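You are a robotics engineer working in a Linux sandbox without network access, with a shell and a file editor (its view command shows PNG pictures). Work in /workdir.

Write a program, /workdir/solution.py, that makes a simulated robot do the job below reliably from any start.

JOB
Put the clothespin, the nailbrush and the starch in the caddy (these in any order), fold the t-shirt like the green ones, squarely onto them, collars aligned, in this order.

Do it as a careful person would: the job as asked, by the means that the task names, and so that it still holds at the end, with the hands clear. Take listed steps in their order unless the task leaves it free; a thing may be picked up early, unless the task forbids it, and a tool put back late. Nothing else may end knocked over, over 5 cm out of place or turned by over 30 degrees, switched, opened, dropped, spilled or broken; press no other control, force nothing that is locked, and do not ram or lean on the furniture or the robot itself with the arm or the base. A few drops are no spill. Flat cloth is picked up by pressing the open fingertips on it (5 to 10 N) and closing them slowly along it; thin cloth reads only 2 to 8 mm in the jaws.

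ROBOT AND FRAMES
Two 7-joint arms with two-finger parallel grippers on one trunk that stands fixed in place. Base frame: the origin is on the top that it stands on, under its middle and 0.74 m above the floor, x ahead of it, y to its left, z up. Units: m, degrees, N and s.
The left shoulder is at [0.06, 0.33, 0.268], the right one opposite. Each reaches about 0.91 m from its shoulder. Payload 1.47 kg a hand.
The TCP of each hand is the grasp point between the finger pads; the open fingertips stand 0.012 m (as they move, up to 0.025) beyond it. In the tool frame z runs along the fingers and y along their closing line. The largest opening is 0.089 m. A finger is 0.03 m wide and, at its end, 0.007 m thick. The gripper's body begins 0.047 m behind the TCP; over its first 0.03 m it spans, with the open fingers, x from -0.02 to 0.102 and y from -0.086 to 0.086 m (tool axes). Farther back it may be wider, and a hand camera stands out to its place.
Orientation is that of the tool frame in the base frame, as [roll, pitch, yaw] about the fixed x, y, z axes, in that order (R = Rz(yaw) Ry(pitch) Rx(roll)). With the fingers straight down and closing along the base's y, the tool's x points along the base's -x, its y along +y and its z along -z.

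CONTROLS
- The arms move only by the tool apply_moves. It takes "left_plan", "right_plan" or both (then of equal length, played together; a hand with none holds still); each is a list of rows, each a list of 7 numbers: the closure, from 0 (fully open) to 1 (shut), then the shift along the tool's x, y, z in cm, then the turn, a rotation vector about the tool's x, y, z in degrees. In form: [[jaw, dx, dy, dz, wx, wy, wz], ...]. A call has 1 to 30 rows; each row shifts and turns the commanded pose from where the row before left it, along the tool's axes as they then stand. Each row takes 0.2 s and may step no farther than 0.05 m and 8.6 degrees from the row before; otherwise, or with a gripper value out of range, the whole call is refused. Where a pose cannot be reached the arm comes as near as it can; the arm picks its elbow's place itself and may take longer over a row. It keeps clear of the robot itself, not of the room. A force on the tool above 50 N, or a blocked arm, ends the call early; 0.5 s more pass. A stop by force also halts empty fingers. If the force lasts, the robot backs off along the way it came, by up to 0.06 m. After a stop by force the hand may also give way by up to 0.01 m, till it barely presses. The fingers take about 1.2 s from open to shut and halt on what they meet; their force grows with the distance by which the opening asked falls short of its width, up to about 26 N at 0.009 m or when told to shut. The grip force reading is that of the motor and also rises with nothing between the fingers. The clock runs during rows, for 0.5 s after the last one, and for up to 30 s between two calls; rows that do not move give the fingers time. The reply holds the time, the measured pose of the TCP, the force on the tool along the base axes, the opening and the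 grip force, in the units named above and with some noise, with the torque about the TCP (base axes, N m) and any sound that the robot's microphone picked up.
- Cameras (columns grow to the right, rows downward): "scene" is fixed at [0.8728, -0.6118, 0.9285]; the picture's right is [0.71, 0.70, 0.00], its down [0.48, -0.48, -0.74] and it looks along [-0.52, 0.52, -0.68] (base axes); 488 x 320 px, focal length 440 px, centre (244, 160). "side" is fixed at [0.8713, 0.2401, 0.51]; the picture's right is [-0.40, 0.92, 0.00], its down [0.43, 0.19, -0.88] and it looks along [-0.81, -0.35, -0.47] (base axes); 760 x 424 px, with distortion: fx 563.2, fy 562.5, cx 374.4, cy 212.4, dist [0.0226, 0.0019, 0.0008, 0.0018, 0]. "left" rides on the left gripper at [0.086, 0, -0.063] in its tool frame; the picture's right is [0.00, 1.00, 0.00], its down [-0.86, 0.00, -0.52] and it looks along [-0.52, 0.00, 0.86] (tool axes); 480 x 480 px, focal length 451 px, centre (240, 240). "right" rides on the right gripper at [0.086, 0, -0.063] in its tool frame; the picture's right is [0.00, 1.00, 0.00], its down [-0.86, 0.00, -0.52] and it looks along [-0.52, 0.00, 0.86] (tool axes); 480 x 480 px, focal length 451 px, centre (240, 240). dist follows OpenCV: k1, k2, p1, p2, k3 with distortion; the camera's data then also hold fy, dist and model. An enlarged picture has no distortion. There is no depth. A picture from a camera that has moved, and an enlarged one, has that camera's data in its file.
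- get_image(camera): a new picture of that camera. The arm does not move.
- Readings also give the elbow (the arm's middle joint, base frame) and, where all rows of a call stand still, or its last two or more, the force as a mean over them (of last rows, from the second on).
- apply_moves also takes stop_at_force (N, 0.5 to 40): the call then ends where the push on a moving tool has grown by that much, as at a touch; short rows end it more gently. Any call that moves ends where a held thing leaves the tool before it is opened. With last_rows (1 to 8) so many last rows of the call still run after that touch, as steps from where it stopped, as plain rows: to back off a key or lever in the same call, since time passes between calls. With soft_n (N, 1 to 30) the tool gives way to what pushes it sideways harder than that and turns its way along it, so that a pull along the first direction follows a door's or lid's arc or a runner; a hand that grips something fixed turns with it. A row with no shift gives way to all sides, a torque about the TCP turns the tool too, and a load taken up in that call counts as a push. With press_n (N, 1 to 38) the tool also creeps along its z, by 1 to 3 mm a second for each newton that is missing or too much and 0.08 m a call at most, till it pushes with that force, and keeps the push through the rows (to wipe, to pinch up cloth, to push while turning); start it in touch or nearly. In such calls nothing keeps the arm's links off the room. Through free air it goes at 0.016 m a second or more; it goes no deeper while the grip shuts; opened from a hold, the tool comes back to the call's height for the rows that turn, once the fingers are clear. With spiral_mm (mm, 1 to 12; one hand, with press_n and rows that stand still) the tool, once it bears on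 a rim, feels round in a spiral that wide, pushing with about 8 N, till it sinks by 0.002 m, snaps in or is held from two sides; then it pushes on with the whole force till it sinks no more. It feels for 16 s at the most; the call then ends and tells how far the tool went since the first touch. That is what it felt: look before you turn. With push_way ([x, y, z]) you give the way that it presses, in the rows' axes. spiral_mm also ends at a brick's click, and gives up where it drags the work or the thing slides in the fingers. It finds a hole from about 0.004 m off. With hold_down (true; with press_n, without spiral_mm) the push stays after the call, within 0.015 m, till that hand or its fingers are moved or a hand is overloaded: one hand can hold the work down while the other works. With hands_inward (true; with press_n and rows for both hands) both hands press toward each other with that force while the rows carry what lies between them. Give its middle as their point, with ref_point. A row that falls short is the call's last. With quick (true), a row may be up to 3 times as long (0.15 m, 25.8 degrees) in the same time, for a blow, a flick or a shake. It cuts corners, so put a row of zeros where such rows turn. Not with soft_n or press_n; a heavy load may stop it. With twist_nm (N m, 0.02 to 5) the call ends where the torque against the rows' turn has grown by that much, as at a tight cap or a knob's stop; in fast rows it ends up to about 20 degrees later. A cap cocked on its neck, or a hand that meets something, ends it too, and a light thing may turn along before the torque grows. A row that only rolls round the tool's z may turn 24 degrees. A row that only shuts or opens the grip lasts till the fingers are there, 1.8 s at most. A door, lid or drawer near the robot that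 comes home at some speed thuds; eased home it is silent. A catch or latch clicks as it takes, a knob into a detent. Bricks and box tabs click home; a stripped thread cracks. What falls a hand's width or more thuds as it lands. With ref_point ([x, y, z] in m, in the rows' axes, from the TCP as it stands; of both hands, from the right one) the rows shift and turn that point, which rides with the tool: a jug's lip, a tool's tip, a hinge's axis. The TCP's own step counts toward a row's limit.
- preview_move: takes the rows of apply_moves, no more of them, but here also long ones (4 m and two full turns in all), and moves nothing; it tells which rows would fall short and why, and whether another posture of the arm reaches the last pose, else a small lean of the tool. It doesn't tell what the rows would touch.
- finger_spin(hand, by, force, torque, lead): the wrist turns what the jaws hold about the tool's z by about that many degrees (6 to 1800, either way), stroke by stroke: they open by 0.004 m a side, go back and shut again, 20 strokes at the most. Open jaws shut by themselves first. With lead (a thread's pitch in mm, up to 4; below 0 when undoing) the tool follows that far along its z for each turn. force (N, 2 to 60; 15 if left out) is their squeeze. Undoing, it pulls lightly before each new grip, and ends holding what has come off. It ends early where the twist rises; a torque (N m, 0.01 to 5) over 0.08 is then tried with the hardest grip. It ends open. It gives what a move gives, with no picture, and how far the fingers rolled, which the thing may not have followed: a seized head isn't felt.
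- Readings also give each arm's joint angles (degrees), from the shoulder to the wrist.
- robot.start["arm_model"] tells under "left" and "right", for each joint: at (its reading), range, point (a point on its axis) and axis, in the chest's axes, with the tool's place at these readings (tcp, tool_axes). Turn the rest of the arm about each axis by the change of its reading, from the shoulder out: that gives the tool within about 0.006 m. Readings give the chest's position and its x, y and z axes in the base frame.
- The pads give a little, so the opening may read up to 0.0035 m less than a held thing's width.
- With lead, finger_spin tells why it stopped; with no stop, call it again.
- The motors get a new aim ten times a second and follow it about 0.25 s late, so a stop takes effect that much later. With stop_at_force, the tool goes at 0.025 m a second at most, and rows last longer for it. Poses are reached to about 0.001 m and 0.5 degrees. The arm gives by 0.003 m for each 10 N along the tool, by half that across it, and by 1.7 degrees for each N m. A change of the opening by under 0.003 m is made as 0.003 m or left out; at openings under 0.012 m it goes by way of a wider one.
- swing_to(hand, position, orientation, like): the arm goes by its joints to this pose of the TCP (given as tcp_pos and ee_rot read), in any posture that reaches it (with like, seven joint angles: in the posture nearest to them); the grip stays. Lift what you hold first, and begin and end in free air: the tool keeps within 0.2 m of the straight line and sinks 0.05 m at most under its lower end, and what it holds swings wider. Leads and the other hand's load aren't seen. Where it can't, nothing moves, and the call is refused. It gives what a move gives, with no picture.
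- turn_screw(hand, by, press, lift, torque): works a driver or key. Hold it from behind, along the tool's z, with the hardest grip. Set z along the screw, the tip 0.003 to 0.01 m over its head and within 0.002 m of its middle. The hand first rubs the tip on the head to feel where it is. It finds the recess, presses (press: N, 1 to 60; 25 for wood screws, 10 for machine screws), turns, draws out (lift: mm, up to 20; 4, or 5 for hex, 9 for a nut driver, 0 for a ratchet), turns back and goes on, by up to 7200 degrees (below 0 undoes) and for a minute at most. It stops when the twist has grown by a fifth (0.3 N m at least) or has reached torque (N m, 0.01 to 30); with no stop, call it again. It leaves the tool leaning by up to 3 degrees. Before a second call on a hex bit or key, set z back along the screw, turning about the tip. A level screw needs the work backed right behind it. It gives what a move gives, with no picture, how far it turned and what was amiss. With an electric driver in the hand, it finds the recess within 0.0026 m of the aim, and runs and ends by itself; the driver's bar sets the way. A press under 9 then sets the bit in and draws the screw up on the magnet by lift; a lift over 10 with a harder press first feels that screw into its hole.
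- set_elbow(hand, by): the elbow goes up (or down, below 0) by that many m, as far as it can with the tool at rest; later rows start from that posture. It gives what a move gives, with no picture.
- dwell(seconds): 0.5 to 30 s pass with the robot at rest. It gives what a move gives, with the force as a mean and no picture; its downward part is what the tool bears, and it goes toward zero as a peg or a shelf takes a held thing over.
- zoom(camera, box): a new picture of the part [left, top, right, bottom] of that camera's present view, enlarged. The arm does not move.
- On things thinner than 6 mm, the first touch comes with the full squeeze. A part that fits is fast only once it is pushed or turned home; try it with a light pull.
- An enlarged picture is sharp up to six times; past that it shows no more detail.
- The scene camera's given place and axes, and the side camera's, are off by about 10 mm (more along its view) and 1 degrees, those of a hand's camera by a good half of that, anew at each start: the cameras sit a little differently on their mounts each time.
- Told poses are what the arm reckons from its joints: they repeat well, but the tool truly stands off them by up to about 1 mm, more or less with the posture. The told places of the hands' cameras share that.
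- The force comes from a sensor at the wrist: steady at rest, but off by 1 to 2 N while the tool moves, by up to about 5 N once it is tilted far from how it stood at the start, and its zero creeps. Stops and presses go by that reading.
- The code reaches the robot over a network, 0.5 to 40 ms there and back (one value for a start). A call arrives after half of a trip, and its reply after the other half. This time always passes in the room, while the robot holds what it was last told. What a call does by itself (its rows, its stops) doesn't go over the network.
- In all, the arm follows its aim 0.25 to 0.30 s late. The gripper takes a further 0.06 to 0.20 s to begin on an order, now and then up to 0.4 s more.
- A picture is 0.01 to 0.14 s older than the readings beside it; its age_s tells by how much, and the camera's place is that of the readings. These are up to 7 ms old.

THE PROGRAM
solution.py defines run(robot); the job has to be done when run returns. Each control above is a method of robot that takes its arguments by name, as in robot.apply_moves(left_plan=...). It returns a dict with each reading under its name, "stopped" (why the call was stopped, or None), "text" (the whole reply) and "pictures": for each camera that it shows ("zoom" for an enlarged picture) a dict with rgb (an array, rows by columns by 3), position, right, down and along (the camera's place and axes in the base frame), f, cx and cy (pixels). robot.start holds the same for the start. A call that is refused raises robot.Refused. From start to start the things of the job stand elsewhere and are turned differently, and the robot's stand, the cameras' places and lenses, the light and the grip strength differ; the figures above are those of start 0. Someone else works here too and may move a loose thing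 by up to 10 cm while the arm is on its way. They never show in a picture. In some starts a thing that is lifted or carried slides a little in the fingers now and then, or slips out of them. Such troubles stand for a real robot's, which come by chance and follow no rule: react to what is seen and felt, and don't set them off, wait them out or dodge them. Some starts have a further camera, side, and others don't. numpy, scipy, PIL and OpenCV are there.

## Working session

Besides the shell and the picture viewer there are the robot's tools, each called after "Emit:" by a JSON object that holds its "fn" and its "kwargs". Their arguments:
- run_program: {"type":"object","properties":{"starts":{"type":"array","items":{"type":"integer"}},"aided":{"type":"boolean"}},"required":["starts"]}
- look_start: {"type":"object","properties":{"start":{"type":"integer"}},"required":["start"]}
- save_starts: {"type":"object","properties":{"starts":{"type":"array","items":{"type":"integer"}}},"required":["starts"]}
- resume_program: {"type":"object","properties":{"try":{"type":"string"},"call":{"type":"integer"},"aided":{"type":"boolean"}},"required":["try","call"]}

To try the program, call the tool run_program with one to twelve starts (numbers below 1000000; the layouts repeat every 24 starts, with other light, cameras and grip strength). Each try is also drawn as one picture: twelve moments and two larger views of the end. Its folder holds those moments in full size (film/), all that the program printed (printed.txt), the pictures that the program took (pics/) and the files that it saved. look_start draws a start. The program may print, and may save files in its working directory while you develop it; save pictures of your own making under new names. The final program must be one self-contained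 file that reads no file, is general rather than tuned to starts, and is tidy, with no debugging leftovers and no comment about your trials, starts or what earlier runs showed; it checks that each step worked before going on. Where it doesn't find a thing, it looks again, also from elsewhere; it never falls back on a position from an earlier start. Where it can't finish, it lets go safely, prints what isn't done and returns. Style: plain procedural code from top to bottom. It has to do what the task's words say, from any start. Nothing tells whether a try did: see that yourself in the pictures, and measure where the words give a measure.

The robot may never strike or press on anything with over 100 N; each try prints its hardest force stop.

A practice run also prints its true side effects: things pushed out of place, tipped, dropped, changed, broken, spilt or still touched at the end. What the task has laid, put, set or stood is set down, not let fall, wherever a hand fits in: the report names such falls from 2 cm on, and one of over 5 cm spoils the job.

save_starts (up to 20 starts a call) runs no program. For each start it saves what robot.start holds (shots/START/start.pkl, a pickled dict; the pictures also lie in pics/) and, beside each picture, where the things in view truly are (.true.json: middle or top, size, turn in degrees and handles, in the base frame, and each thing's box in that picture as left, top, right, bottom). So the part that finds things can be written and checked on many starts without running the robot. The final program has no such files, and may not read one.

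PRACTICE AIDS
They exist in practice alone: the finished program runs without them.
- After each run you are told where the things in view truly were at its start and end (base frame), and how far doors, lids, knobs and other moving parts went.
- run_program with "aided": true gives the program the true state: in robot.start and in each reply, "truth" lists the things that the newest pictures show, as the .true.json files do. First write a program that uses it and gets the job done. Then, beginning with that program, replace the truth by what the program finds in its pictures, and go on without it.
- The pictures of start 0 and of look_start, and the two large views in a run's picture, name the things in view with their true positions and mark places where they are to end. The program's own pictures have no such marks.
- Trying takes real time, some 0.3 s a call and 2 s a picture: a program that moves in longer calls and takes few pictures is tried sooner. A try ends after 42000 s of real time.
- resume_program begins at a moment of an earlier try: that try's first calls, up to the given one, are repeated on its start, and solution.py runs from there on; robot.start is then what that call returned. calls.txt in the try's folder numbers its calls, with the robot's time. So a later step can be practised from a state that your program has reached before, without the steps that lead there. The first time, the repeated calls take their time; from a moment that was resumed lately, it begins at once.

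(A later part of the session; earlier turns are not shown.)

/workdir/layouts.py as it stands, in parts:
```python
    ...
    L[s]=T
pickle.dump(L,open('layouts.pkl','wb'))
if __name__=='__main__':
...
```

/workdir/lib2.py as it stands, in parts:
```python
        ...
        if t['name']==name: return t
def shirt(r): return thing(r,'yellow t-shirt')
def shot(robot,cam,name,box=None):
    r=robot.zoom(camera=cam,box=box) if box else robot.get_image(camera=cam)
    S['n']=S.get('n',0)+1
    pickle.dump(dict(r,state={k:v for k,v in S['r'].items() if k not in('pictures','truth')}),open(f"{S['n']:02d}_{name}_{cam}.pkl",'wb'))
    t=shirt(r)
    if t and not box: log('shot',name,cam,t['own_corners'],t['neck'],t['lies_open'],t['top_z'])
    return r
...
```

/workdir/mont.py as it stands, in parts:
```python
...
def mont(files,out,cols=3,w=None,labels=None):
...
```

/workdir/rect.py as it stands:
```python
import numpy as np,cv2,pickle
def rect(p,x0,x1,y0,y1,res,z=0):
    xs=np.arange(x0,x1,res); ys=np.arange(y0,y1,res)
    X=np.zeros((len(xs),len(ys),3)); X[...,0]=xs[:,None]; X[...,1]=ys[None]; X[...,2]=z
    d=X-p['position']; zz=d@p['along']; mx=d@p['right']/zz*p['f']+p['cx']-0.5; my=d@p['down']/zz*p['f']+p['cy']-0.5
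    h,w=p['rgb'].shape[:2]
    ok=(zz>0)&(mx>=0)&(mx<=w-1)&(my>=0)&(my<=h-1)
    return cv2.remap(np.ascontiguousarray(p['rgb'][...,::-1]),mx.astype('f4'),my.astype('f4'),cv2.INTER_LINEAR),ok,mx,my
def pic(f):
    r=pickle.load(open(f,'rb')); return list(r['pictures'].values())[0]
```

View /workdir/view/layouts.png

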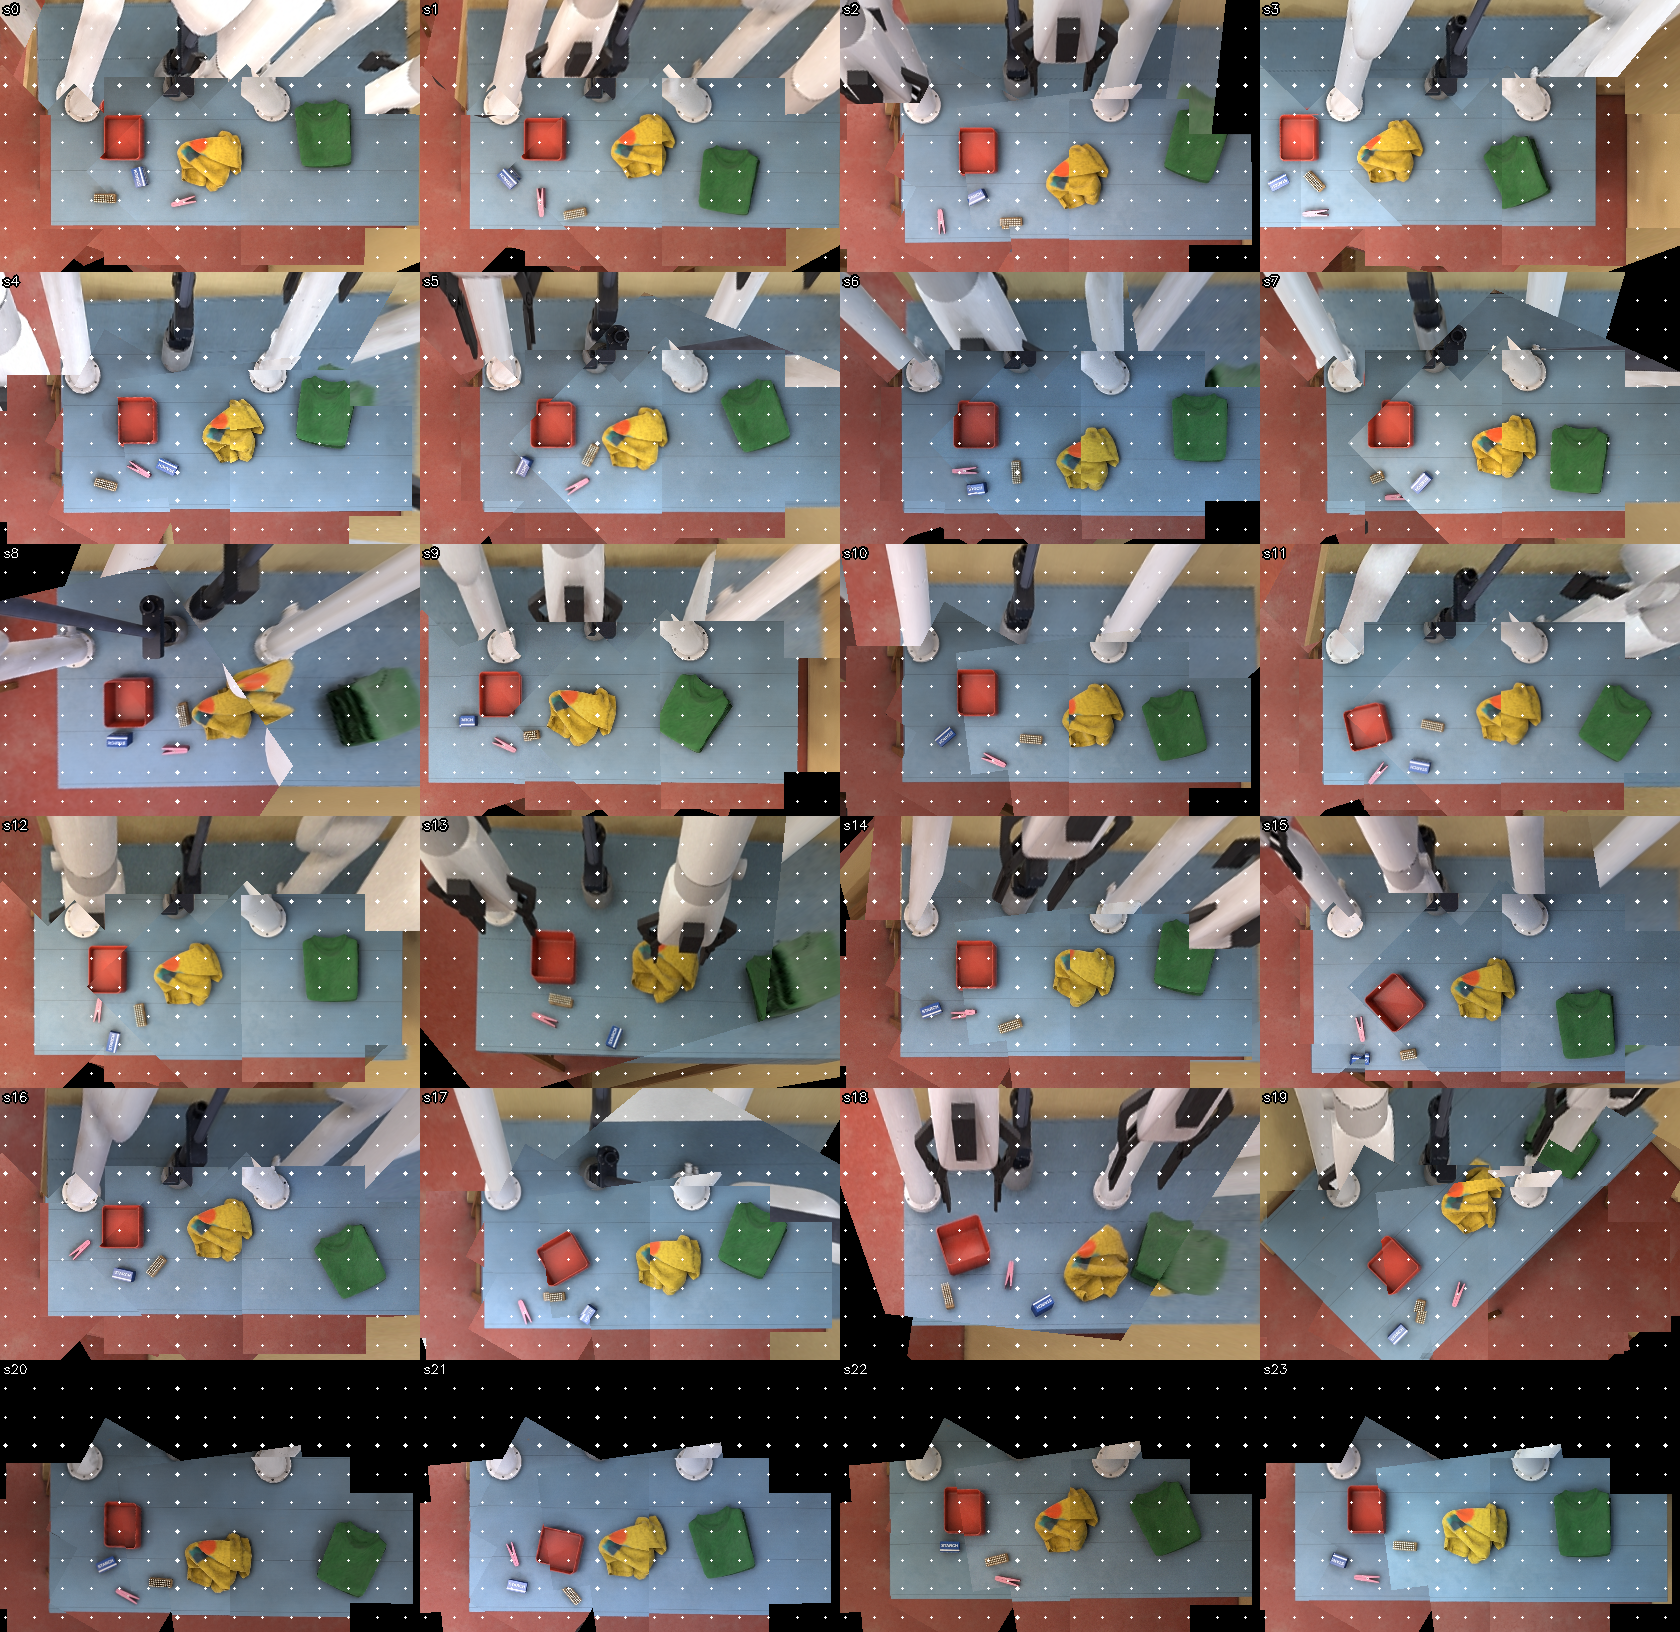

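```bash
cd /workdir; for s in 212 236 260 284 140; do echo == $s; grep -v '^shot' runs/006_start$s/log.txt | sed -E "s/\[([-0-9.]+), ([-0-9.]+), ([-0-9.]+), [-0-9.]+, [-0-9.]+, [-0-9.]+, ([-0-9.]+)\]/\1 \2 \3 j\4/g; s/, 'el', [-0-9.]+//g" | cut -c1-220; done; grep 'shot flat' runs/006_*/log.txt | cut -c1-200
```

```text
== 212
go(13) t 3.2 real 11 ('l', 0.315 0.242 0.161 j0.62, [0.1, -0.3, -0.1], 0.0335, 0.1) ('r', 0.36 -0.255 0.346 j0.0, [0.5, 0.1, -0.5], 0.0888, 0.1)  
go(3) t 4.3 real 25 ('l', 0.316 0.242 0.04 j0.62, [-0.1, 0.4, 0.5], 0.0335, 0.1)  
press t 7.1 real 173 ('l', 0.316 0.241 0.029 j1.0, [0.1, 1.3, 6.0], 0.0016, 28.4)  
hang(18) t 11.2 real 155 ('l', 0.401 0.129 0.657 j1.0, [-0.4, 0.0, -0.8], 0.0016, 27.6)  
tail(13) t 15.3 real 116 ('l', 0.402 0.329 0.33 j1.0, [0.1, -0.1, -0.5], 0.0016, 28.3) ('r', 0.4 0.073 0.253 j0.62, [-0.2, -0.1, 0.2], 0.034, 0.2)  
go(15) t 18.9 real 83 ('r', 0.427 0.12 0.033 j0.62, [-0.1, -0.1, -0.1], 0.034, 0.1)  
press t 21.0 real 76 ('r', 0.427 0.122 0.027 j1.0, [-0.1, 1.3, 5.7], 0.0024, 28.1)  
hang2(36) t 28.4 real 311 ('l', 0.399 0.461 0.345 j0.0, [0.0, -0.2, -0.5], 0.0888, 0.1) ('r', 0.407 0.132 0.602 j1.0, [-0.3, 1.1, -1.1], 0.002, 28.1)  
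hang2(36) t 30.1 real 69 ('l', 0.399 0.475 0.346 j0.0, [0.0, -0.2, 0.0], 0.0888, 0.0) ('r', 0.404 0.134 0.656 j1.0, [0.1, 1.6, -1.0], 0.002, 27.8)  
tail2(11) t 32.9 real 80 ('l', 0.4 0.225 0.254 j0.62, [1.1, 0.8, -0.5], 0.0332, 0.1) ('r', 0.404 -0.039 0.342 j1.0, [-0.1, 0.3, -0.1], 0.002, 28.3)  
go(15) t 36.6 real 149 ('l', 0.486 0.075 0.033 j0.62, [0.3, 0.0, 0.5], 0.0332, 0.0)  
press t 39.5 real 148 ('l', 0.487 0.075 0.029 j1.0, [-1.3, -0.2, 6.4], 0.004, 28.2)  
lift(13) t 42.7 real 147 ('l', 0.418 0.34 0.476 j1.0, [-0.1, -1.9, -0.5], 0.004, 28.3) ('r', 0.421 -0.08 0.48 j1.0, [-0.1, 2.1, 0.0], 0.0024, 27.4)  
span 0.422 force 2.0
lay(22) t 47.9 real 202 ('l', 0.552 0.333 0.036 j1.0, [-0.6, -0.7, 1.1], 0.004, 27.3) ('r', 0.55 -0.074 0.035 j1.0, [-0.4, 1.0, 0.1], 0.002, 27.5)  
release(3) t 49.8 real 59 ('l', 0.551 0.334 0.12 j0.5, [0.2, 0.2, 0.1], 0.044, 0.1) ('r', 0.55 -0.074 0.12 j0.5, [-0.2, 0.1, 0.4], 0.044, 0.0)  
look(5) t 51.6 real 6 ('l', 0.33 0.089 0.483 j0.0, [0.3, 0.8, -0.2], 0.0884, 0.0) ('r', 0.42 -0.249 0.3 j0.0, [-0.4, 0.4, 0.3], 0.0888, 0.1)  
== 236
go(13) t 3.3 real 10 ('l', 0.358 0.07 0.16 j0.62, [0.1, 0.0, 0.2], 0.0333, 0.1) ('r', 0.36 -0.254 0.346 j0.0, [0.1, -0.2, 0.2], 0.0887, 0.0)  
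go(2) t 4.2 real 14 ('l', 0.358 0.07 0.071 j0.62, [0.0, -0.1, 0.4], 0.0333, 0.2)  
press t 10.6 real 420 ('l', 0.358 0.07 0.05 j1.0, [-0.1, 0.1, 0.4], 0.0015, 27.7)  
hang(17) t 14.6 real 153 ('l', 0.4 0.131 0.66 j1.0, [0.1, 0.0, -0.6], 0.0015, 27.7)  
tail(16) t 19.3 real 183 ('l', 0.397 0.328 0.185 j1.0, [-0.1, -0.3, 0.1], 0.0015, 27.7) ('r', 0.4 0.074 0.253 j0.62, [-0.1, -0.1, -0.1], 0.034, 0.0)  
go(7) t 21.3 real 102 ('r', 0.44 0.184 0.034 j0.62, [-0.6, -0.1, 1.8], 0.034, 1.0)  
press t 27.7 real 412 ('r', 0.44 0.184 0.032 j1.0, [-1.8, -0.6, 6.3], 0.0065, 3.8)  
hang2(25) t 34.0 real 239 ('l', 0.398 0.476 0.346 j0.0, [-0.7, -0.1, -0.1], 0.0887, 0.0) ('r', 0.4 0.13 0.657 j1.0, [-0.2, 0.1, -0.7], 0.0036, 28.3)  
tail2(13) t 38.1 real 120 ('l', 0.4 0.227 0.253 j0.62, [0.2, 0.1, 0.0], 0.0336, 0.1) ('r', 0.399 -0.04 0.248 j1.0, [-0.1, 0.0, -0.4], 0.0036, 27.9)  
go(8) t 40.0 real 54 ('l', 0.433 0.058 0.121 j0.62, [0.1, 0.0, 0.3], 0.0336, 0.2)  ['left hand out of reach, approached as far as the arm can: row 6 (row 6: the arm would meet the other arm; short by 0.035 m and 1.0 degr
press t 42.1 real 65 ('l', 0.433 0.058 0.11 j1.0, [0.0, -0.2, 0.1], 0.0, 22.0)  
lift(10) t 45.5 real 93 ('l', 0.42 0.293 0.479 j1.0, [-0.1, -0.1, 0.0], 0.0, 23.2) ('r', 0.42 -0.034 0.48 j1.0, [0.1, 0.0, -1.2], 0.0036, 28.0)  
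span 0.328 force 0.05
stretch(1) t 46.2 real 18 ('l', 0.42 0.312 0.478 j1.0, [0.0, -0.3, 0.0], 0.0, 22.2) ('r', 0.42 -0.051 0.48 j1.0, [-0.1, -0.1, -0.9], 0.0036, 27.9)  
span 0.363 force 0.09999999999999999
stretch(1) t 47.0 real 20 ('l', 0.42 0.328 0.478 j1.0, [-0.3, 0.0, 0.2], 0.0, 22.8) ('r', 0.42 -0.068 0.479 j1.0, [-0.2, -0.1, -0.9], 0.0036, 27.3)  
span 0.398 force -0.05
stretch(1) t 47.7 real 15 ('l', 0.42 0.346 0.478 j1.0, [-0.1, 0.1, 0.2], 0.0, 22.3) ('r', 0.42 -0.087 0.479 j1.0, [-0.1, -0.1, -0.8], 0.0036, 27.4)  
lay(22) t 53.6 real 167 ('l', 0.549 0.338 0.036 j1.0, [-0.4, -0.1, 0.1], 0.0, 22.7) ('r', 0.55 -0.079 0.036 j1.0, [-0.2, 0.0, 0.6], 0.0036, 28.0)  
release(3) t 56.5 real 53 ('l', 0.549 0.338 0.119 j0.5, [-0.1, 0.1, -0.1], 0.0441, 0.1) ('r', 0.55 -0.079 0.12 j0.5, [0.0, -0.1, -0.5], 0.0445, 0.1)  
look(4) t 58.1 real 5 ('l', 0.328 0.089 0.482 j0.0, [0.0, 0.3, 0.0], 0.0887, 0.0) ('r', 0.42 -0.25 0.301 j0.0, [0.0, -0.3, -0.4], 0.0883, 0.1)  
== 260
go(13) t 3.2 real 11 ('l', 0.477 0.151 0.16 j0.62, [-0.4, -0.1, 0.0], 0.034, 0.0) ('r', 0.36 -0.255 0.346 j0.0, [-2.0, 0.8, -0.6], 0.0888, 0.0)  
go(3) t 4.4 real 38 ('l', 0.477 0.15 0.041 j0.62, [-0.1, 0.3, 1.8], 0.0344, 0.0)  
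press t 7.4 real 220 ('l', 0.477 0.15 0.037 j1.0, [-1.2, 0.3, 6.3], 0.0012, 27.4)  
hang(17) t 11.4 real 133 ('l', 0.4 0.132 0.658 j1.0, [0.2, 0.1, -0.3], 0.0004, 27.8)  
tail(13) t 14.6 real 94 ('l', 0.4 0.331 0.293 j1.0, [0.0, -0.1, -0.1], 0.0004, 27.4) ('r', 0.401 0.074 0.252 j0.62, [0.5, 0.4, 0.4], 0.034, 0.1)  
go(15) t 18.3 real 149 ('r', 0.452 0.2 0.038 j0.62, [-0.8, -1.2, 9.4], 0.0344, 1.0)  
press t 21.2 real 312 ('r', 0.452 0.199 0.04 j1.0, [0.1, -0.2, 6.0], 0.0044, 27.6)  
hang2(36) t 27.8 real 313 ('l', 0.4 0.461 0.341 j0.0, [0.4, 0.3, 0.0], 0.0888, 0.2) ('r', 0.406 0.139 0.603 j1.0, [-1.6, 1.4, -0.6], 0.004, 28.0)  
hang2(36) t 29.6 real 73 ('l', 0.401 0.475 0.346 j0.0, [0.7, 0.0, 0.1], 0.0888, 0.1) ('r', 0.401 0.133 0.657 j1.0, [-2.0, 1.4, -0.2], 0.004, 27.8)  
tail2(15) t 33.3 real 124 ('l', 0.399 0.226 0.254 j0.62, [0.4, -0.2, -0.1], 0.0335, 0.0) ('r', 0.403 -0.04 0.146 j1.0, [-0.5, 0.0, 0.1], 0.0036, 28.1)  
go(15) t 36.9 real 135 ('l', 0.363 0.057 0.038 j0.62, [0.2, -1.4, 7.5], 0.034, 0.6)  
press t 43.3 real 247 ('l', 0.362 0.058 0.035 j1.0, [-0.3, -0.9, 6.0], 0.0032, 4.2)  
lift(12) t 46.5 real 89 ('l', 0.413 0.22 0.47 j1.0, [-1.4, -12.2, 0.1], 0.0004, 27.7) ('r', 0.415 0.029 0.477 j1.0, [1.6, 12.9, -0.6], 0.004, 27.6) stopped in row 12 (left hand): the held thing left the tool; the command
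span 0.226 force 12.55
lay(22) t 51.6 real 148 ('l', 0.548 0.234 0.036 j1.0, [-3.1, -22.7, 0.8], 0.0004, 27.7) ('r', 0.55 0.03 0.042 j1.0, [1.9, 22.9, 0.2], 0.0044, 28.3)  
release(3) t 54.9 real 93 ('l', 0.547 0.223 0.037 j0.5, [0.1, 0.0, 0.1], 0.044, 0.1) ('r', 0.551 0.042 0.048 j0.5, [-0.4, 0.3, 0.3], 0.0448, 0.0)  ["left hand out of reach, approached as far as the arm can: row 1 (row 1:
look(6) t 56.7 real 21 ('l', 0.333 0.117 0.479 j0.0, [0.0, -0.1, -0.2], 0.0884, 0.1) ('r', 0.422 -0.28 0.285 j0.0, [-0.8, -0.2, 0.2], 0.0888, 0.0)  
== 284
go(13) t 3.4 real 9 ('l', 0.431 0.235 0.16 j0.62, [0.1, -0.3, -0.1], 0.0339, 0.1) ('r', 0.36 -0.255 0.347 j0.0, [-0.1, 0.0, -0.1], 0.0889, 0.1)  
go(3) t 4.6 real 19 ('l', 0.431 0.234 0.039 j0.62, [-0.2, 0.0, 0.4], 0.0339, 0.3)  
press t 7.4 real 224 ('l', 0.433 0.233 0.031 j1.0, [-1.0, -1.0, 6.3], 0.0039, 27.6)  
hang(18) t 11.5 real 195 ('l', 0.4 0.128 0.657 j1.0, [-0.2, 0.3, -0.5], 0.0039, 28.0)  
tail(14) t 15.3 real 153 ('l', 0.4 0.329 0.256 j1.0, [0.1, 0.0, 0.1], 0.0039, 28.4) ('r', 0.4 0.075 0.255 j0.62, [-0.1, 0.0, -0.2], 0.0335, 0.0)  
go(7) t 17.3 real 104 ('r', 0.426 0.181 0.032 j0.62, [0.0, 0.5, 0.3], 0.0335, 0.2)  
press t 20.3 real 209 ('r', 0.426 0.183 0.029 j1.0, [-1.2, 0.0, 5.6], 0.0043, 28.1)  
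hang2(25) t 25.9 real 275 ('l', 0.4 0.474 0.347 j0.0, [-0.2, 0.2, 0.2], 0.0889, 0.0) ('r', 0.401 0.132 0.656 j1.0, [0.0, -0.1, -0.7], 0.0043, 27.9)  
tail2(13) t 30.0 real 197 ('l', 0.399 0.227 0.253 j0.62, [-0.2, 0.2, -0.1], 0.0343, 0.1) ('r', 0.4 -0.039 0.247 j1.0, [-0.1, 0.1, -0.3], 0.0039, 27.6)  
go(6) t 31.9 real 74 ('l', 0.391 0.18 0.033 j0.62, [0.0, 0.3, 0.6], 0.0343, 0.2)  
press t 35.1 real 142 ('l', 0.391 0.18 0.029 j1.0, [-0.9, -0.5, 4.7], 0.0043, 28.3)  
lift(11) t 38.7 real 138 ('l', 0.419 0.291 0.478 j1.0, [-0.4, -0.1, -0.4], 0.0043, 28.2) ('r', 0.421 -0.033 0.48 j1.0, [-0.1, 0.2, -0.4], 0.0039, 27.5)  
span 0.327 force 0.15000000000000002
stretch(1) t 39.5 real 27 ('l', 0.419 0.311 0.478 j1.0, [-0.1, -0.1, -0.4], 0.0043, 28.7) ('r', 0.421 -0.051 0.48 j1.0, [0.1, 0.5, -0.4], 0.0039, 27.8)  
span 0.362 force 0.3
stretch(1) t 40.2 real 31 ('l', 0.419 0.328 0.478 j1.0, [-0.3, -1.4, -0.4], 0.0039, 27.8) ('r', 0.421 -0.068 0.48 j1.0, [0.0, 2.0, -0.4], 0.0039, 27.9)  
span 0.397 force 1.7
lay(22) t 46.1 real 216 ('l', 0.55 0.321 0.035 j1.0, [-0.1, -0.4, 0.6], 0.0039, 27.7) ('r', 0.55 -0.064 0.035 j1.0, [-0.2, 0.6, 0.7], 0.0039, 28.0)  
release(3) t 48.8 real 69 ('l', 0.551 0.321 0.12 j0.5, [-0.5, 0.3, -0.2], 0.0441, 0.0) ('r', 0.55 -0.064 0.12 j0.5, [-0.1, -0.2, -0.2], 0.0441, 0.0)  
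look(4) t 50.2 real 4 ('l', 0.332 0.09 0.483 j0.0, [-0.1, 0.4, 0.1], 0.0889, 0.0) ('r', 0.42 -0.25 0.301 j0.0, [-0.2, -0.4, 0.1], 0.0889, 0.1)  
== 140
go(14) t 4.3 real 14 ('l', 0.328 0.271 0.16 j0.62, [-0.4, 0.6, 0.4], 0.0339, 0.0) ('r', 0.453 0.099 0.159 j0.62, [0.0, -0.2, 0.0], 0.0336, 0.1)  
go(3) t 6.3 real 102 ('l', 0.328 0.23 0.05 j0.62, [-0.1, 0.1, 0.4], 0.0339, 0.1) ('r', 0.451 0.1 0.036 j0.62, [0.0, -0.1, 0.3], 0.0336, 0.0)  
press t 12.6 real 418 ('l', 0.329 0.23 0.031 j1.0, [-0.6, 0.2, 3.8], 0.0023, 27.7) ('r', 0.451 0.101 0.029 j1.0, [-0.5, -0.4, 4.0], 0.0032, 5.9)  
lift(11) t 16.2 real 171 ('l', 0.419 0.241 0.479 j1.0, [-0.4, 0.1, 0.0], 0.0023, 27.9) ('r', 0.422 0.018 0.478 j1.0, [0.0, 0.1, -0.2], 0.0032, 6.0)  
span 0.22 force 0.0
stretch(1) t 17.1 real 41 ('l', 0.419 0.258 0.479 j1.0, [0.1, 0.0, -0.3], 0.0023, 28.1) ('r', 0.422 0.003 0.477 j1.0, [0.5, 0.1, 0.0], 0.0032, 6.0)  
span 0.255 force 0.05
stretch(1) t 18.0 real 40 ('l', 0.419 0.275 0.479 j1.0, [0.0, -0.2, -0.4], 0.0023, 28.0) ('r', 0.421 -0.015 0.478 j1.0, [0.2, 0.3, 0.2], 0.0032, 6.2)  
span 0.29 force 0.25
stretch(1) t 19.6 real 89 ('l', 0.419 0.292 0.479 j1.0, [-0.1, -0.4, -0.1], 0.0023, 27.8) ('r', 0.421 -0.033 0.478 j1.0, [0.1, 0.6, -0.1], 0.0032, 5.7)  
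span 0.325 force 0.5
stretch(1) t 20.4 real 55 ('l', 0.418 0.309 0.48 j1.0, [-0.2, -1.5, -0.2], 0.0023, 28.2) ('r', 0.422 -0.049 0.478 j1.0, [-0.1, 2.2, -0.3], 0.0032, 5.6)  
span 0.36 force 1.85
lay(22) t 25.5 real 245 ('l', 0.551 0.304 0.035 j1.0, [-0.4, -0.4, 1.4], 0.0023, 27.6) ('r', 0.551 -0.043 0.035 j1.0, [-0.2, 1.0, 1.4], 0.0029, 5.4)  
release(3) t 27.5 real 108 ('l', 0.551 0.306 0.119 j0.5, [-0.3, -0.4, -0.4], 0.0447, 0.1) ('r', 0.55 -0.045 0.12 j0.5, [-0.2, -0.2, 0.0], 0.0447, 0.1)  
look(5) t 29.1 real 15 ('l', 0.332 0.089 0.484 j0.0, [-0.3, 0.0, -0.2], 0.0887, 0.2) ('r', 0.419 -0.249 0.3 j0.0, [0.3, 0.2, 0.4], 0.0887, 0.1)  
runs/006_start116/log.txt:shot flat left [[0.423, 0.191, 0.002], [0.395, 0.258, 0.002], [0.222, 0.186, 0.008], [0.569, 0.078, 0.001]] [0.334, -0.009, 0.007] 0.53 0.034
runs/006_start140/log.txt:shot flat left [[0.306, -0.033, 0.003], [0.268, 0.231, 0.002], [0.479, 0.295, 0.029], [0.561, -0.021, 0.001]] [0.487, 0.187, 0.021] 0.67 0.039
runs/006_start164/log.txt:shot flat left [[0.305, 0.336, 0.002], [0.249, 0.036, 0.004], [0.546, -0.04, 0.007], [0.527, 0.348, 0.001]] [0.489, 0.094, 0.002] 0.69 0.03
runs/006_start188/log.txt:shot flat left [[0.258, 0.173, 0.002], [0.349, 0.008, 0.002], [0.502, -0.05, 0.008], [0.454, 0.307, 0.001]] [0.483, 0.146, 0.002] 0.57 0.039
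runs/006_start20/log.txt:shot flat left [[0.339, 0.077, 0.014], [0.286, 0.19, 0.002], [0.501, 0.34, 0.007], [0.562, 0.035, 0.001]] [0.447, 0.18, 0.006] 0.49 0.037
runs/006_start212/log.txt:shot flat left [[0.55, -0.079, 0.002], [0.401, 0.149, 0.002], [0.547, 0.316, 0.001], [0.258, 0.064, 0.012]] [0.344, 0.306, 0.002] 0.68 0.031
runs/006_start236/log.txt:shot flat left [[0.514, -0.112, 0.012], [0.375, -0.083, 0.001], [0.153, -0.127, 0.003], [0.251, -0.024, 0.042]] [0.228, 0.006, 0.002] 0.31 0.066
runs/006_start260/log.txt:shot flat left [[0.399, 0.08, 0.05], [0.535, 0.164, 0.014], [0.364, 0.044, 0.02], [0.247, 0.08, 0.003]] [0.356, 0.031, 0.002] 0.45 0.05
runs/006_start284/log.txt:shot flat left [[0.55, -0.078, 0.002], [0.38, 0.111, 0.001], [0.557, 0.33, 0.017], [0.415, -0.083, 0.005]] [0.378, 0.173, 0.002] 0.47 0.041
runs/006_start44/log.txt:shot flat left [[0.334, 0.084, 0.012], [0.289, 0.184, 0.002], [0.47, 0.311, 0.013], [0.498, -0.037, 0.007]] [0.446, 0.177, 0.015] 0.54 0.033
runs/006_start68/log.txt:shot flat left [[0.35, -0.01, 0.017], [0.284, 0.191, 0.002], [0.484, 0.324, 0.02], [0.53, -0.059, 0.001]] [0.459, 0.182, 0.006] 0.61 0.034
runs/006_start92/log.txt:shot flat left [[0.329, 0.046, 0.022], [0.314, 0.27, 0.004], [0.493, 0.315, 0.001], [0.562, 0.045, 0.001]] [0.398, 0.127, 0.006] 0.51 0.034
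```

```bash
cd /workdir; cat > /tmp/a.py <<'E'
import glob,sys; sys.path.insert(0,'/workdir')
from rect import *; from mont import mont
ims=[];lab=[]
for k in (8,3,6,5):
    d=f'runs/006_start{20+24*k}'
    acc=None
    for f in sorted(glob.glob(d+'/*_flatq*_left.pkl'))[::-1]:
        im,ok,_,_=rect(pic(f),0.21,0.63,-0.1,0.42,0.0006,0.003)
        if acc is None: acc=np.zeros_like(im); have=np.zeros(ok.shape,bool)
        acc[ok&~have]=im[ok&~have]; have|=ok
    ims.append(acc);lab.append(f'k{k}')
mont(ims,'view/b6_flat2.png',2,None,lab)
E
python3 /tmp/a.py
```

```text
(no output)
```

View /workdir/view/b6_flat2.png

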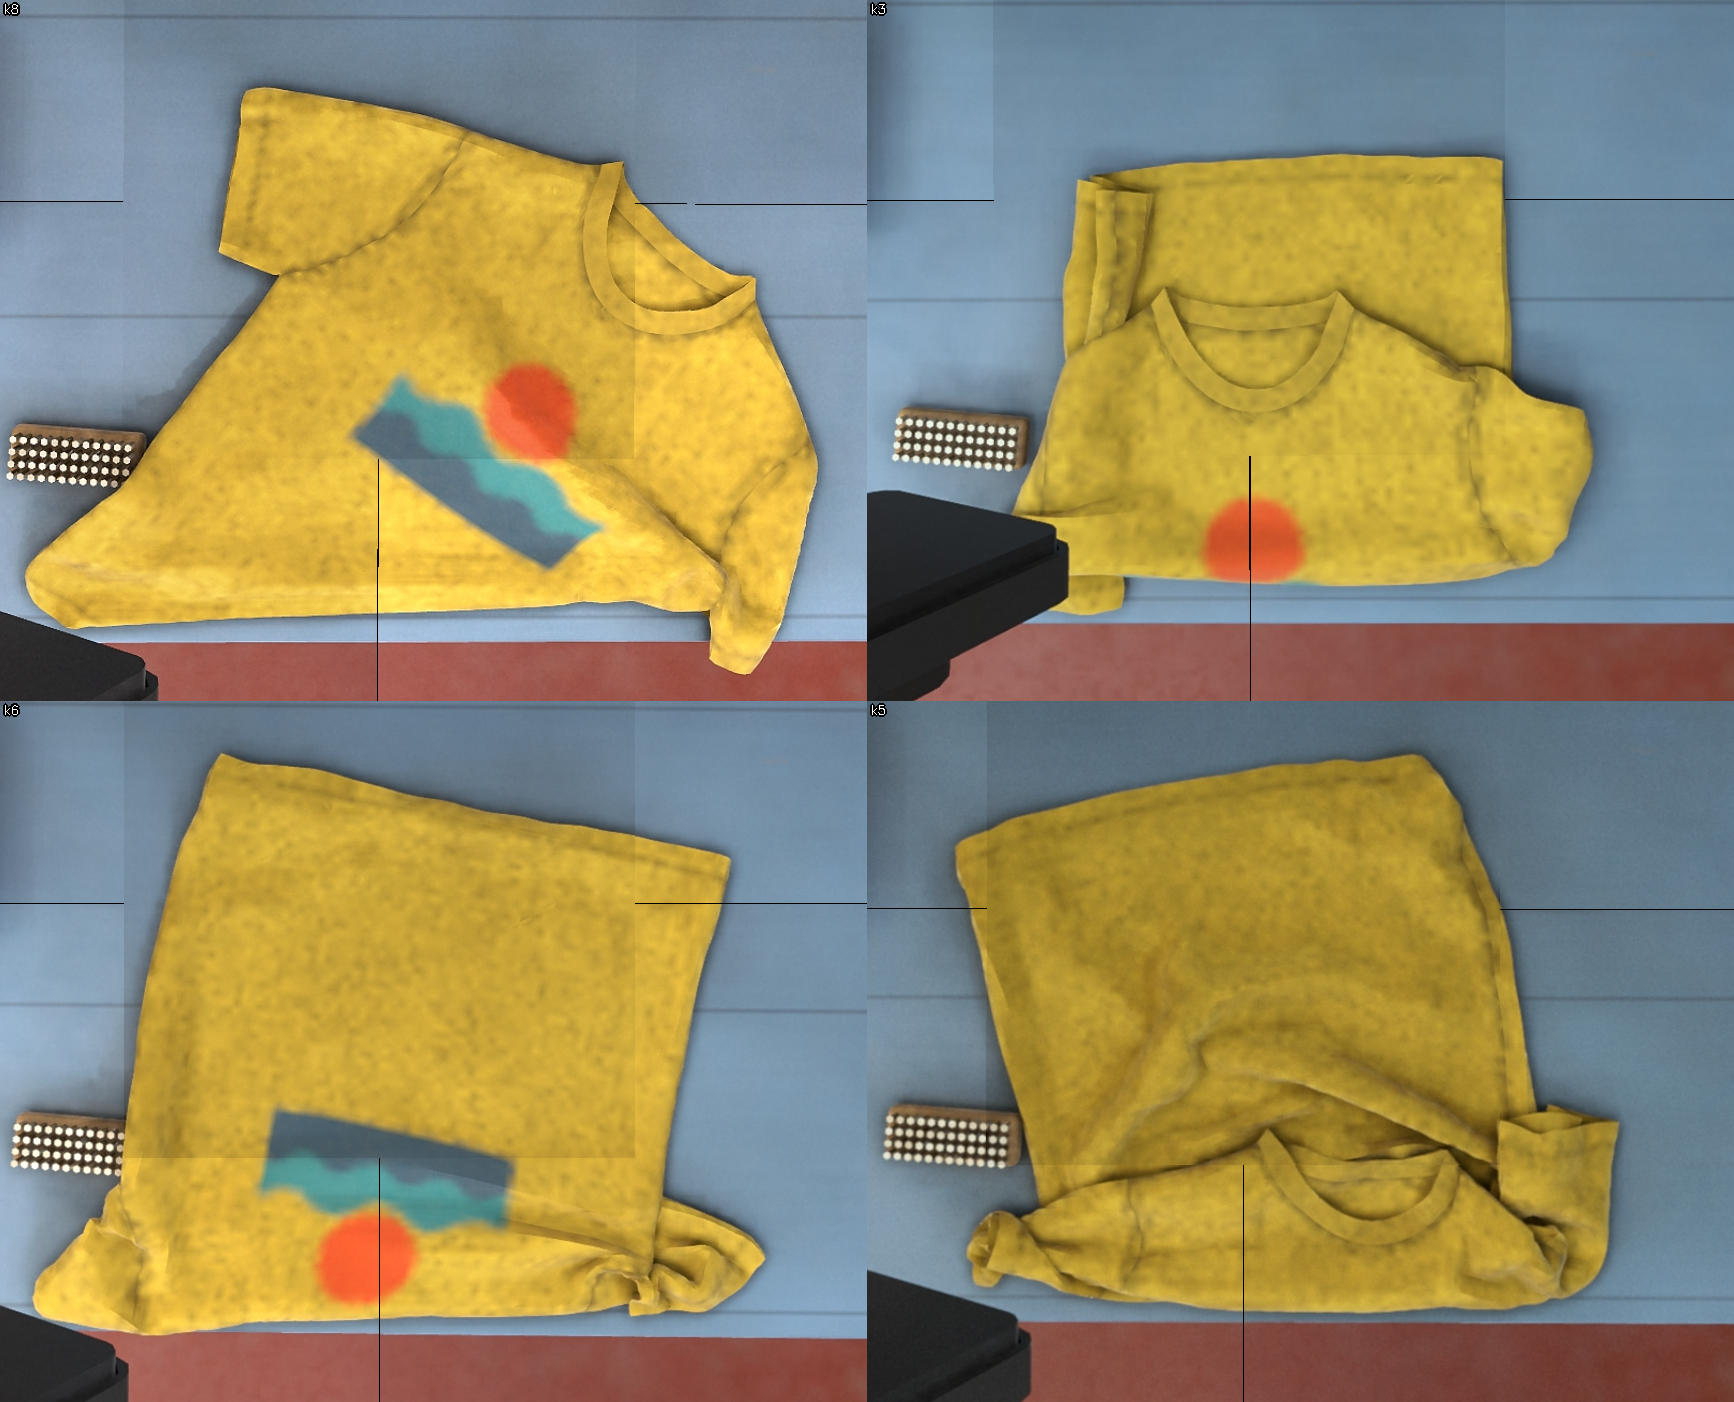

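```bash
cd /workdir
cat > /tmp/a.py <<'E'
import glob,sys; sys.path.insert(0,'/workdir')
from rect import *; from mont import mont
ims=[];lab=[]
for s in (2,4,13):
    r=pickle.load(open(f'runs/003_start{s}/z0.pkl','rb'))
    print(r.keys())
L=pickle.load(open('layouts.pkl','rb'))
for s in (2,4):
    t=L[s]['yellow t-shirt']; c=np.array(t['centre'][:2]); u=np.array(t['own_corners'][3][:2])-c; u/=np.linalg.norm(u); v=np.array([-u[1],u[0]])
    acc=None
    for i in (4,0,1,2,3):
        im,ok,_,_=rect(pic(f'runs/003_start{s}/z{i}.pkl'),c[0]-.15,c[0]+.15,c[1]-.15,c[1]+.15,0.0004,0.02)
        if acc is None: acc=np.zeros_like(im); have=np.zeros(ok.shape,bool)
        acc[ok&~have]=im[ok&~have]; have|=ok
    for k,uv in enumerate([(0.078,-0.066),(-0.08,0.045),(0.074,-0.03),(-0.092,0.04),(0.082,0),(-0.108,0.045)]):
        q=(uv[0]*u+uv[1]*v+0.15)/0.0004; cv2.circle(acc,(int(q[1]),int(q[0])),5,(255,0,0),-1); cv2.putText(acc,str(k),(int(q[1])+6,int(q[0])),0,0.6,(255,0,0),2)
    ims.append(acc);lab.append(f's{s}')
p=pic('runs/005_start23/L0.pkl'); im,ok,_,_=rect(p,0.12,0.42,0.37,0.67,0.0004,0.042); ims.append(cv2.convertScaleAbs(im,alpha=1.6)); lab.append('pile 23')
mont(ims,'view/heap2.png',3,620,lab)
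E
python3 /tmp/a.py
```

```text
dict_keys(['stopped', 'text', '1.60 times; it has an f, cx and cy of its own', 'truth', 'pictures'])
dict_keys(['stopped', 'text', '1.60 times; it has an f, cx and cy of its own', 'truth', 'pictures'])
dict_keys(['stopped', 'text', '1.60 times; it has an f, cx and cy of its own', 'truth', 'pictures'])
```

View /workdir/view/heap2.png

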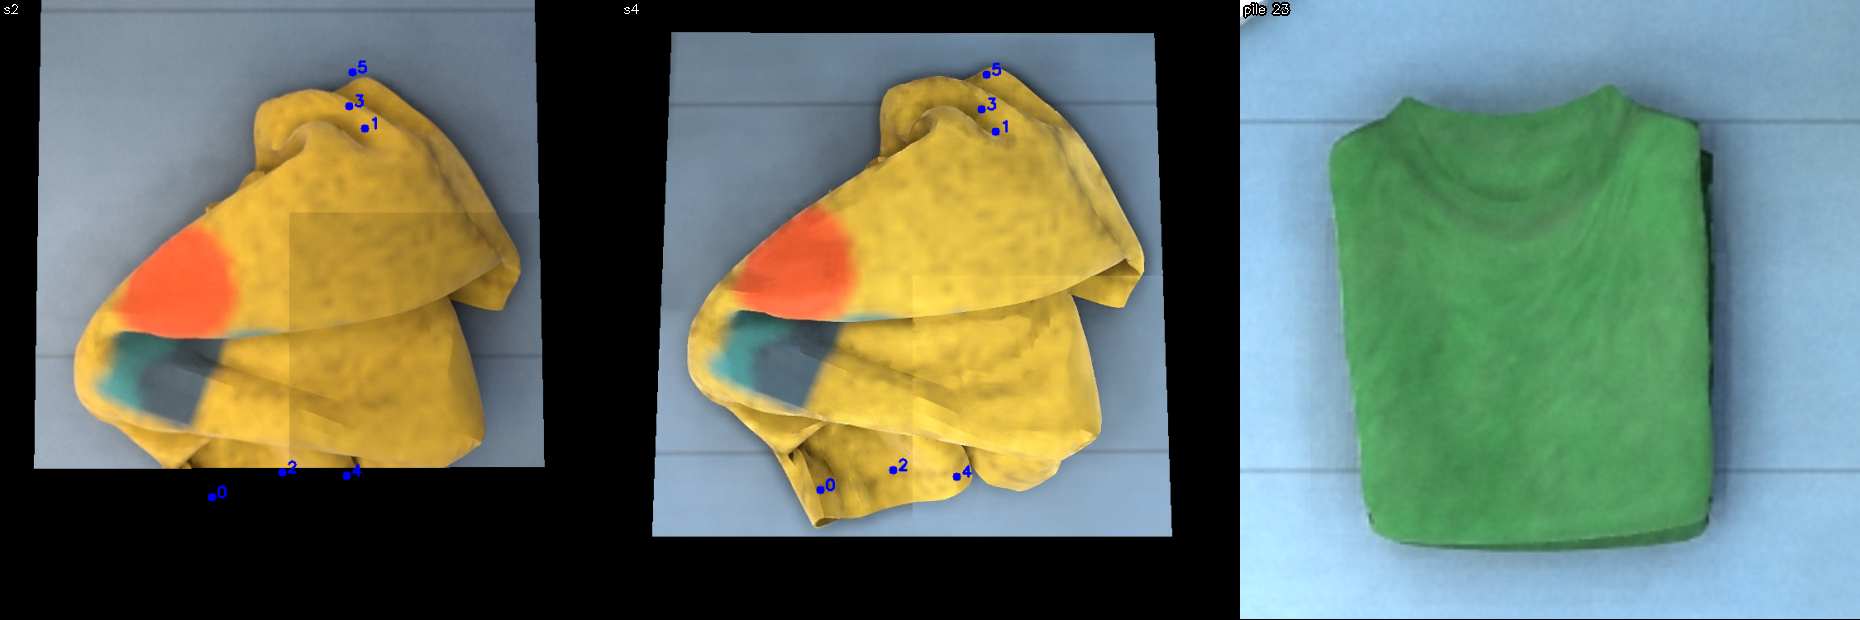

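```bash
cd /workdir; cat mock0.py; cat > /tmp/a.py <<'E'
import glob,sys; sys.path.insert(0,'/workdir')
from rect import *; from mont import mont
ims=[];lab=[]
for s in (5,16):
  for n in 'L0 L1 L2 L3 R0 R1 R2 R3'.split():
    p=pic(f'runs/004_start{s}/{n}.pkl'); ims.append(p['rgb'][...,::-1].copy()); lab.append(f'{s} {n}')
    if s==5: print(n,np.round(p['position'],3),np.round(p['along'],2),np.round(p['down'],2),p['f'],p['cx'],p['cy'],list(p))
mont(ims,'view/cal0.png',8,230,lab)
E
python3 /tmp/a.py
```

```text
# crude kinematic mock to catch code errors
import pickle,json,sys,os,numpy as np,importlib.util
from scipy.spatial.transform import Rotation as Rot
class Robot:
    class Refused(Exception): pass
    def __init__(s,n):
        s.start=pickle.load(open(f'/workdir/shots/{n}/start.pkl','rb')); s.T=json.load(open(f'/workdir/shots/{n}/pics/000_scene.true.json'))['things']
        s.r={k:v for k,v in s.start.items() if k not in('pictures','arm_model')}; s.start['truth']=s.T; s.t=0
        s.y={h:0. for h in('left','right')}
    def apply_moves(s,**kw):
        n=0
        for h in('left','right'):
            if h+'_plan' not in kw: continue
            p=np.array(s.r[h+'_tcp_pos']); R=Rot.from_euler('xyz',s.r[h+'_ee_rot'],degrees=True); f=3 if kw.get('quick') else 1
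            rows=kw[h+'_plan']; assert 1<=len(rows)<=30 and (not n or n==len(rows)); n=len(rows); q=list(s.r[h+'_joint angles'])
            az=lambda p:np.degrees(np.arctan2(p[1]-(0.33 if h=='left' else -0.33),p[0]-0.06))
            for r in rows:
                assert 0<=r[0]<=1 and np.linalg.norm(r[1:4])<=5*f and np.linalg.norm(r[4:])<=8.6*f,r
                a=az(p); p=p+R.apply(r[1:4])/100; R=R*Rot.from_rotvec(r[4:],degrees=True); q[6]+=(r[6]+az(p)-a)*(-1 if h=='left' else 1)
                if abs(q[6])>178: print('J7',h,q[6],p)
            s.r[h+'_tcp_pos']=p.tolist(); s.r[h+'_ee_rot']=R.as_euler('xyz',degrees=True).tolist(); s.r[h+'_joint angles']=q
        s.t+=0.5+0.2*n; s.r['time_s']=round(s.t,1)
        return dict(s.r,pictures={},truth=s.T)
    def get_image(s,camera): return dict(pictures={camera:s.start['pictures'][camera]},truth=s.T)
    def zoom(s,camera,box): return dict(pictures={'zoom':s.start['pictures'][camera]},truth=s.T)
    def dwell(s,seconds): s.t+=seconds; return dict(s.r,pictures={},truth=s.T)
if __name__=='__main__':
    for k in map(int,sys.argv[2:]):
        d=f'/tmp/m_start{k}'; os.system(f'rm -rf {d}'); os.makedirs(d); os.chdir(d)
        sp=importlib.util.spec_from_file_location('sol','/workdir/solution.py'); m=importlib.util.module_from_spec(sp); sp.loader.exec_module(m)
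        r=Robot(int(sys.argv[1])); m.run(r); print(k,'ok',r.t)
L0 [0.3  0.55 0.62] [ 0.  0. -1.] [0. 1. 0.] 451.4 240.0 240.0 ['position', 'right', 'down', 'along', 'f', 'cx', 'cy', 'age_s', 'rgb']
L1 [0.302 0.149 0.621] [-0.  0. -1.] [-0.71  0.7   0.  ] 451.4 240.0 240.0 ['position', 'right', 'down', 'along', 'f', 'cx', 'cy', 'age_s', 'rgb']
L2 [0.288 0.275 0.536] [-0.01 -0.01 -1.  ] [-0.95  0.31  0.01] 451.4 240.0 240.0 ['position', 'right', 'down', 'along', 'f', 'cx', 'cy', 'age_s', 'rgb']
L3 [0.301 0.499 0.453] [ 0.   -0.36 -0.93] [-0.   -0.93  0.36] 451.4 240.0 240.0 ['position', 'right', 'down', 'along', 'f', 'cx', 'cy', 'age_s', 'rgb']
R0 [ 0.3   -0.151  0.62 ] [-0.  0. -1.] [ 0. -1. -0.] 451.4 240.0 240.0 ['position', 'right', 'down', 'along', 'f', 'cx', 'cy', 'age_s', 'rgb']
R1 [ 0.3   -0.52   0.621] [-0. -0. -1.] [-0.71 -0.71  0.  ] 451.4 240.0 240.0 ['position', 'right', 'down', 'along', 'f', 'cx', 'cy', 'age_s', 'rgb']
R2 [ 0.334 -0.384  0.535] [-0.01 -0.   -1.  ] [-0.95 -0.3   0.01] 451.4 240.0 240.0 ['position', 'right', 'down', 'along', 'f', 'cx', 'cy', 'age_s', 'rgb']
R3 [ 0.36  -0.362  0.402] [ 0.    0.44 -0.9 ] [-0.    0.9   0.44] 451.4 240.0 240.0 ['position', 'right', 'down', 'along', 'f', 'cx', 'cy', 'age_s', 'rgb']
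```

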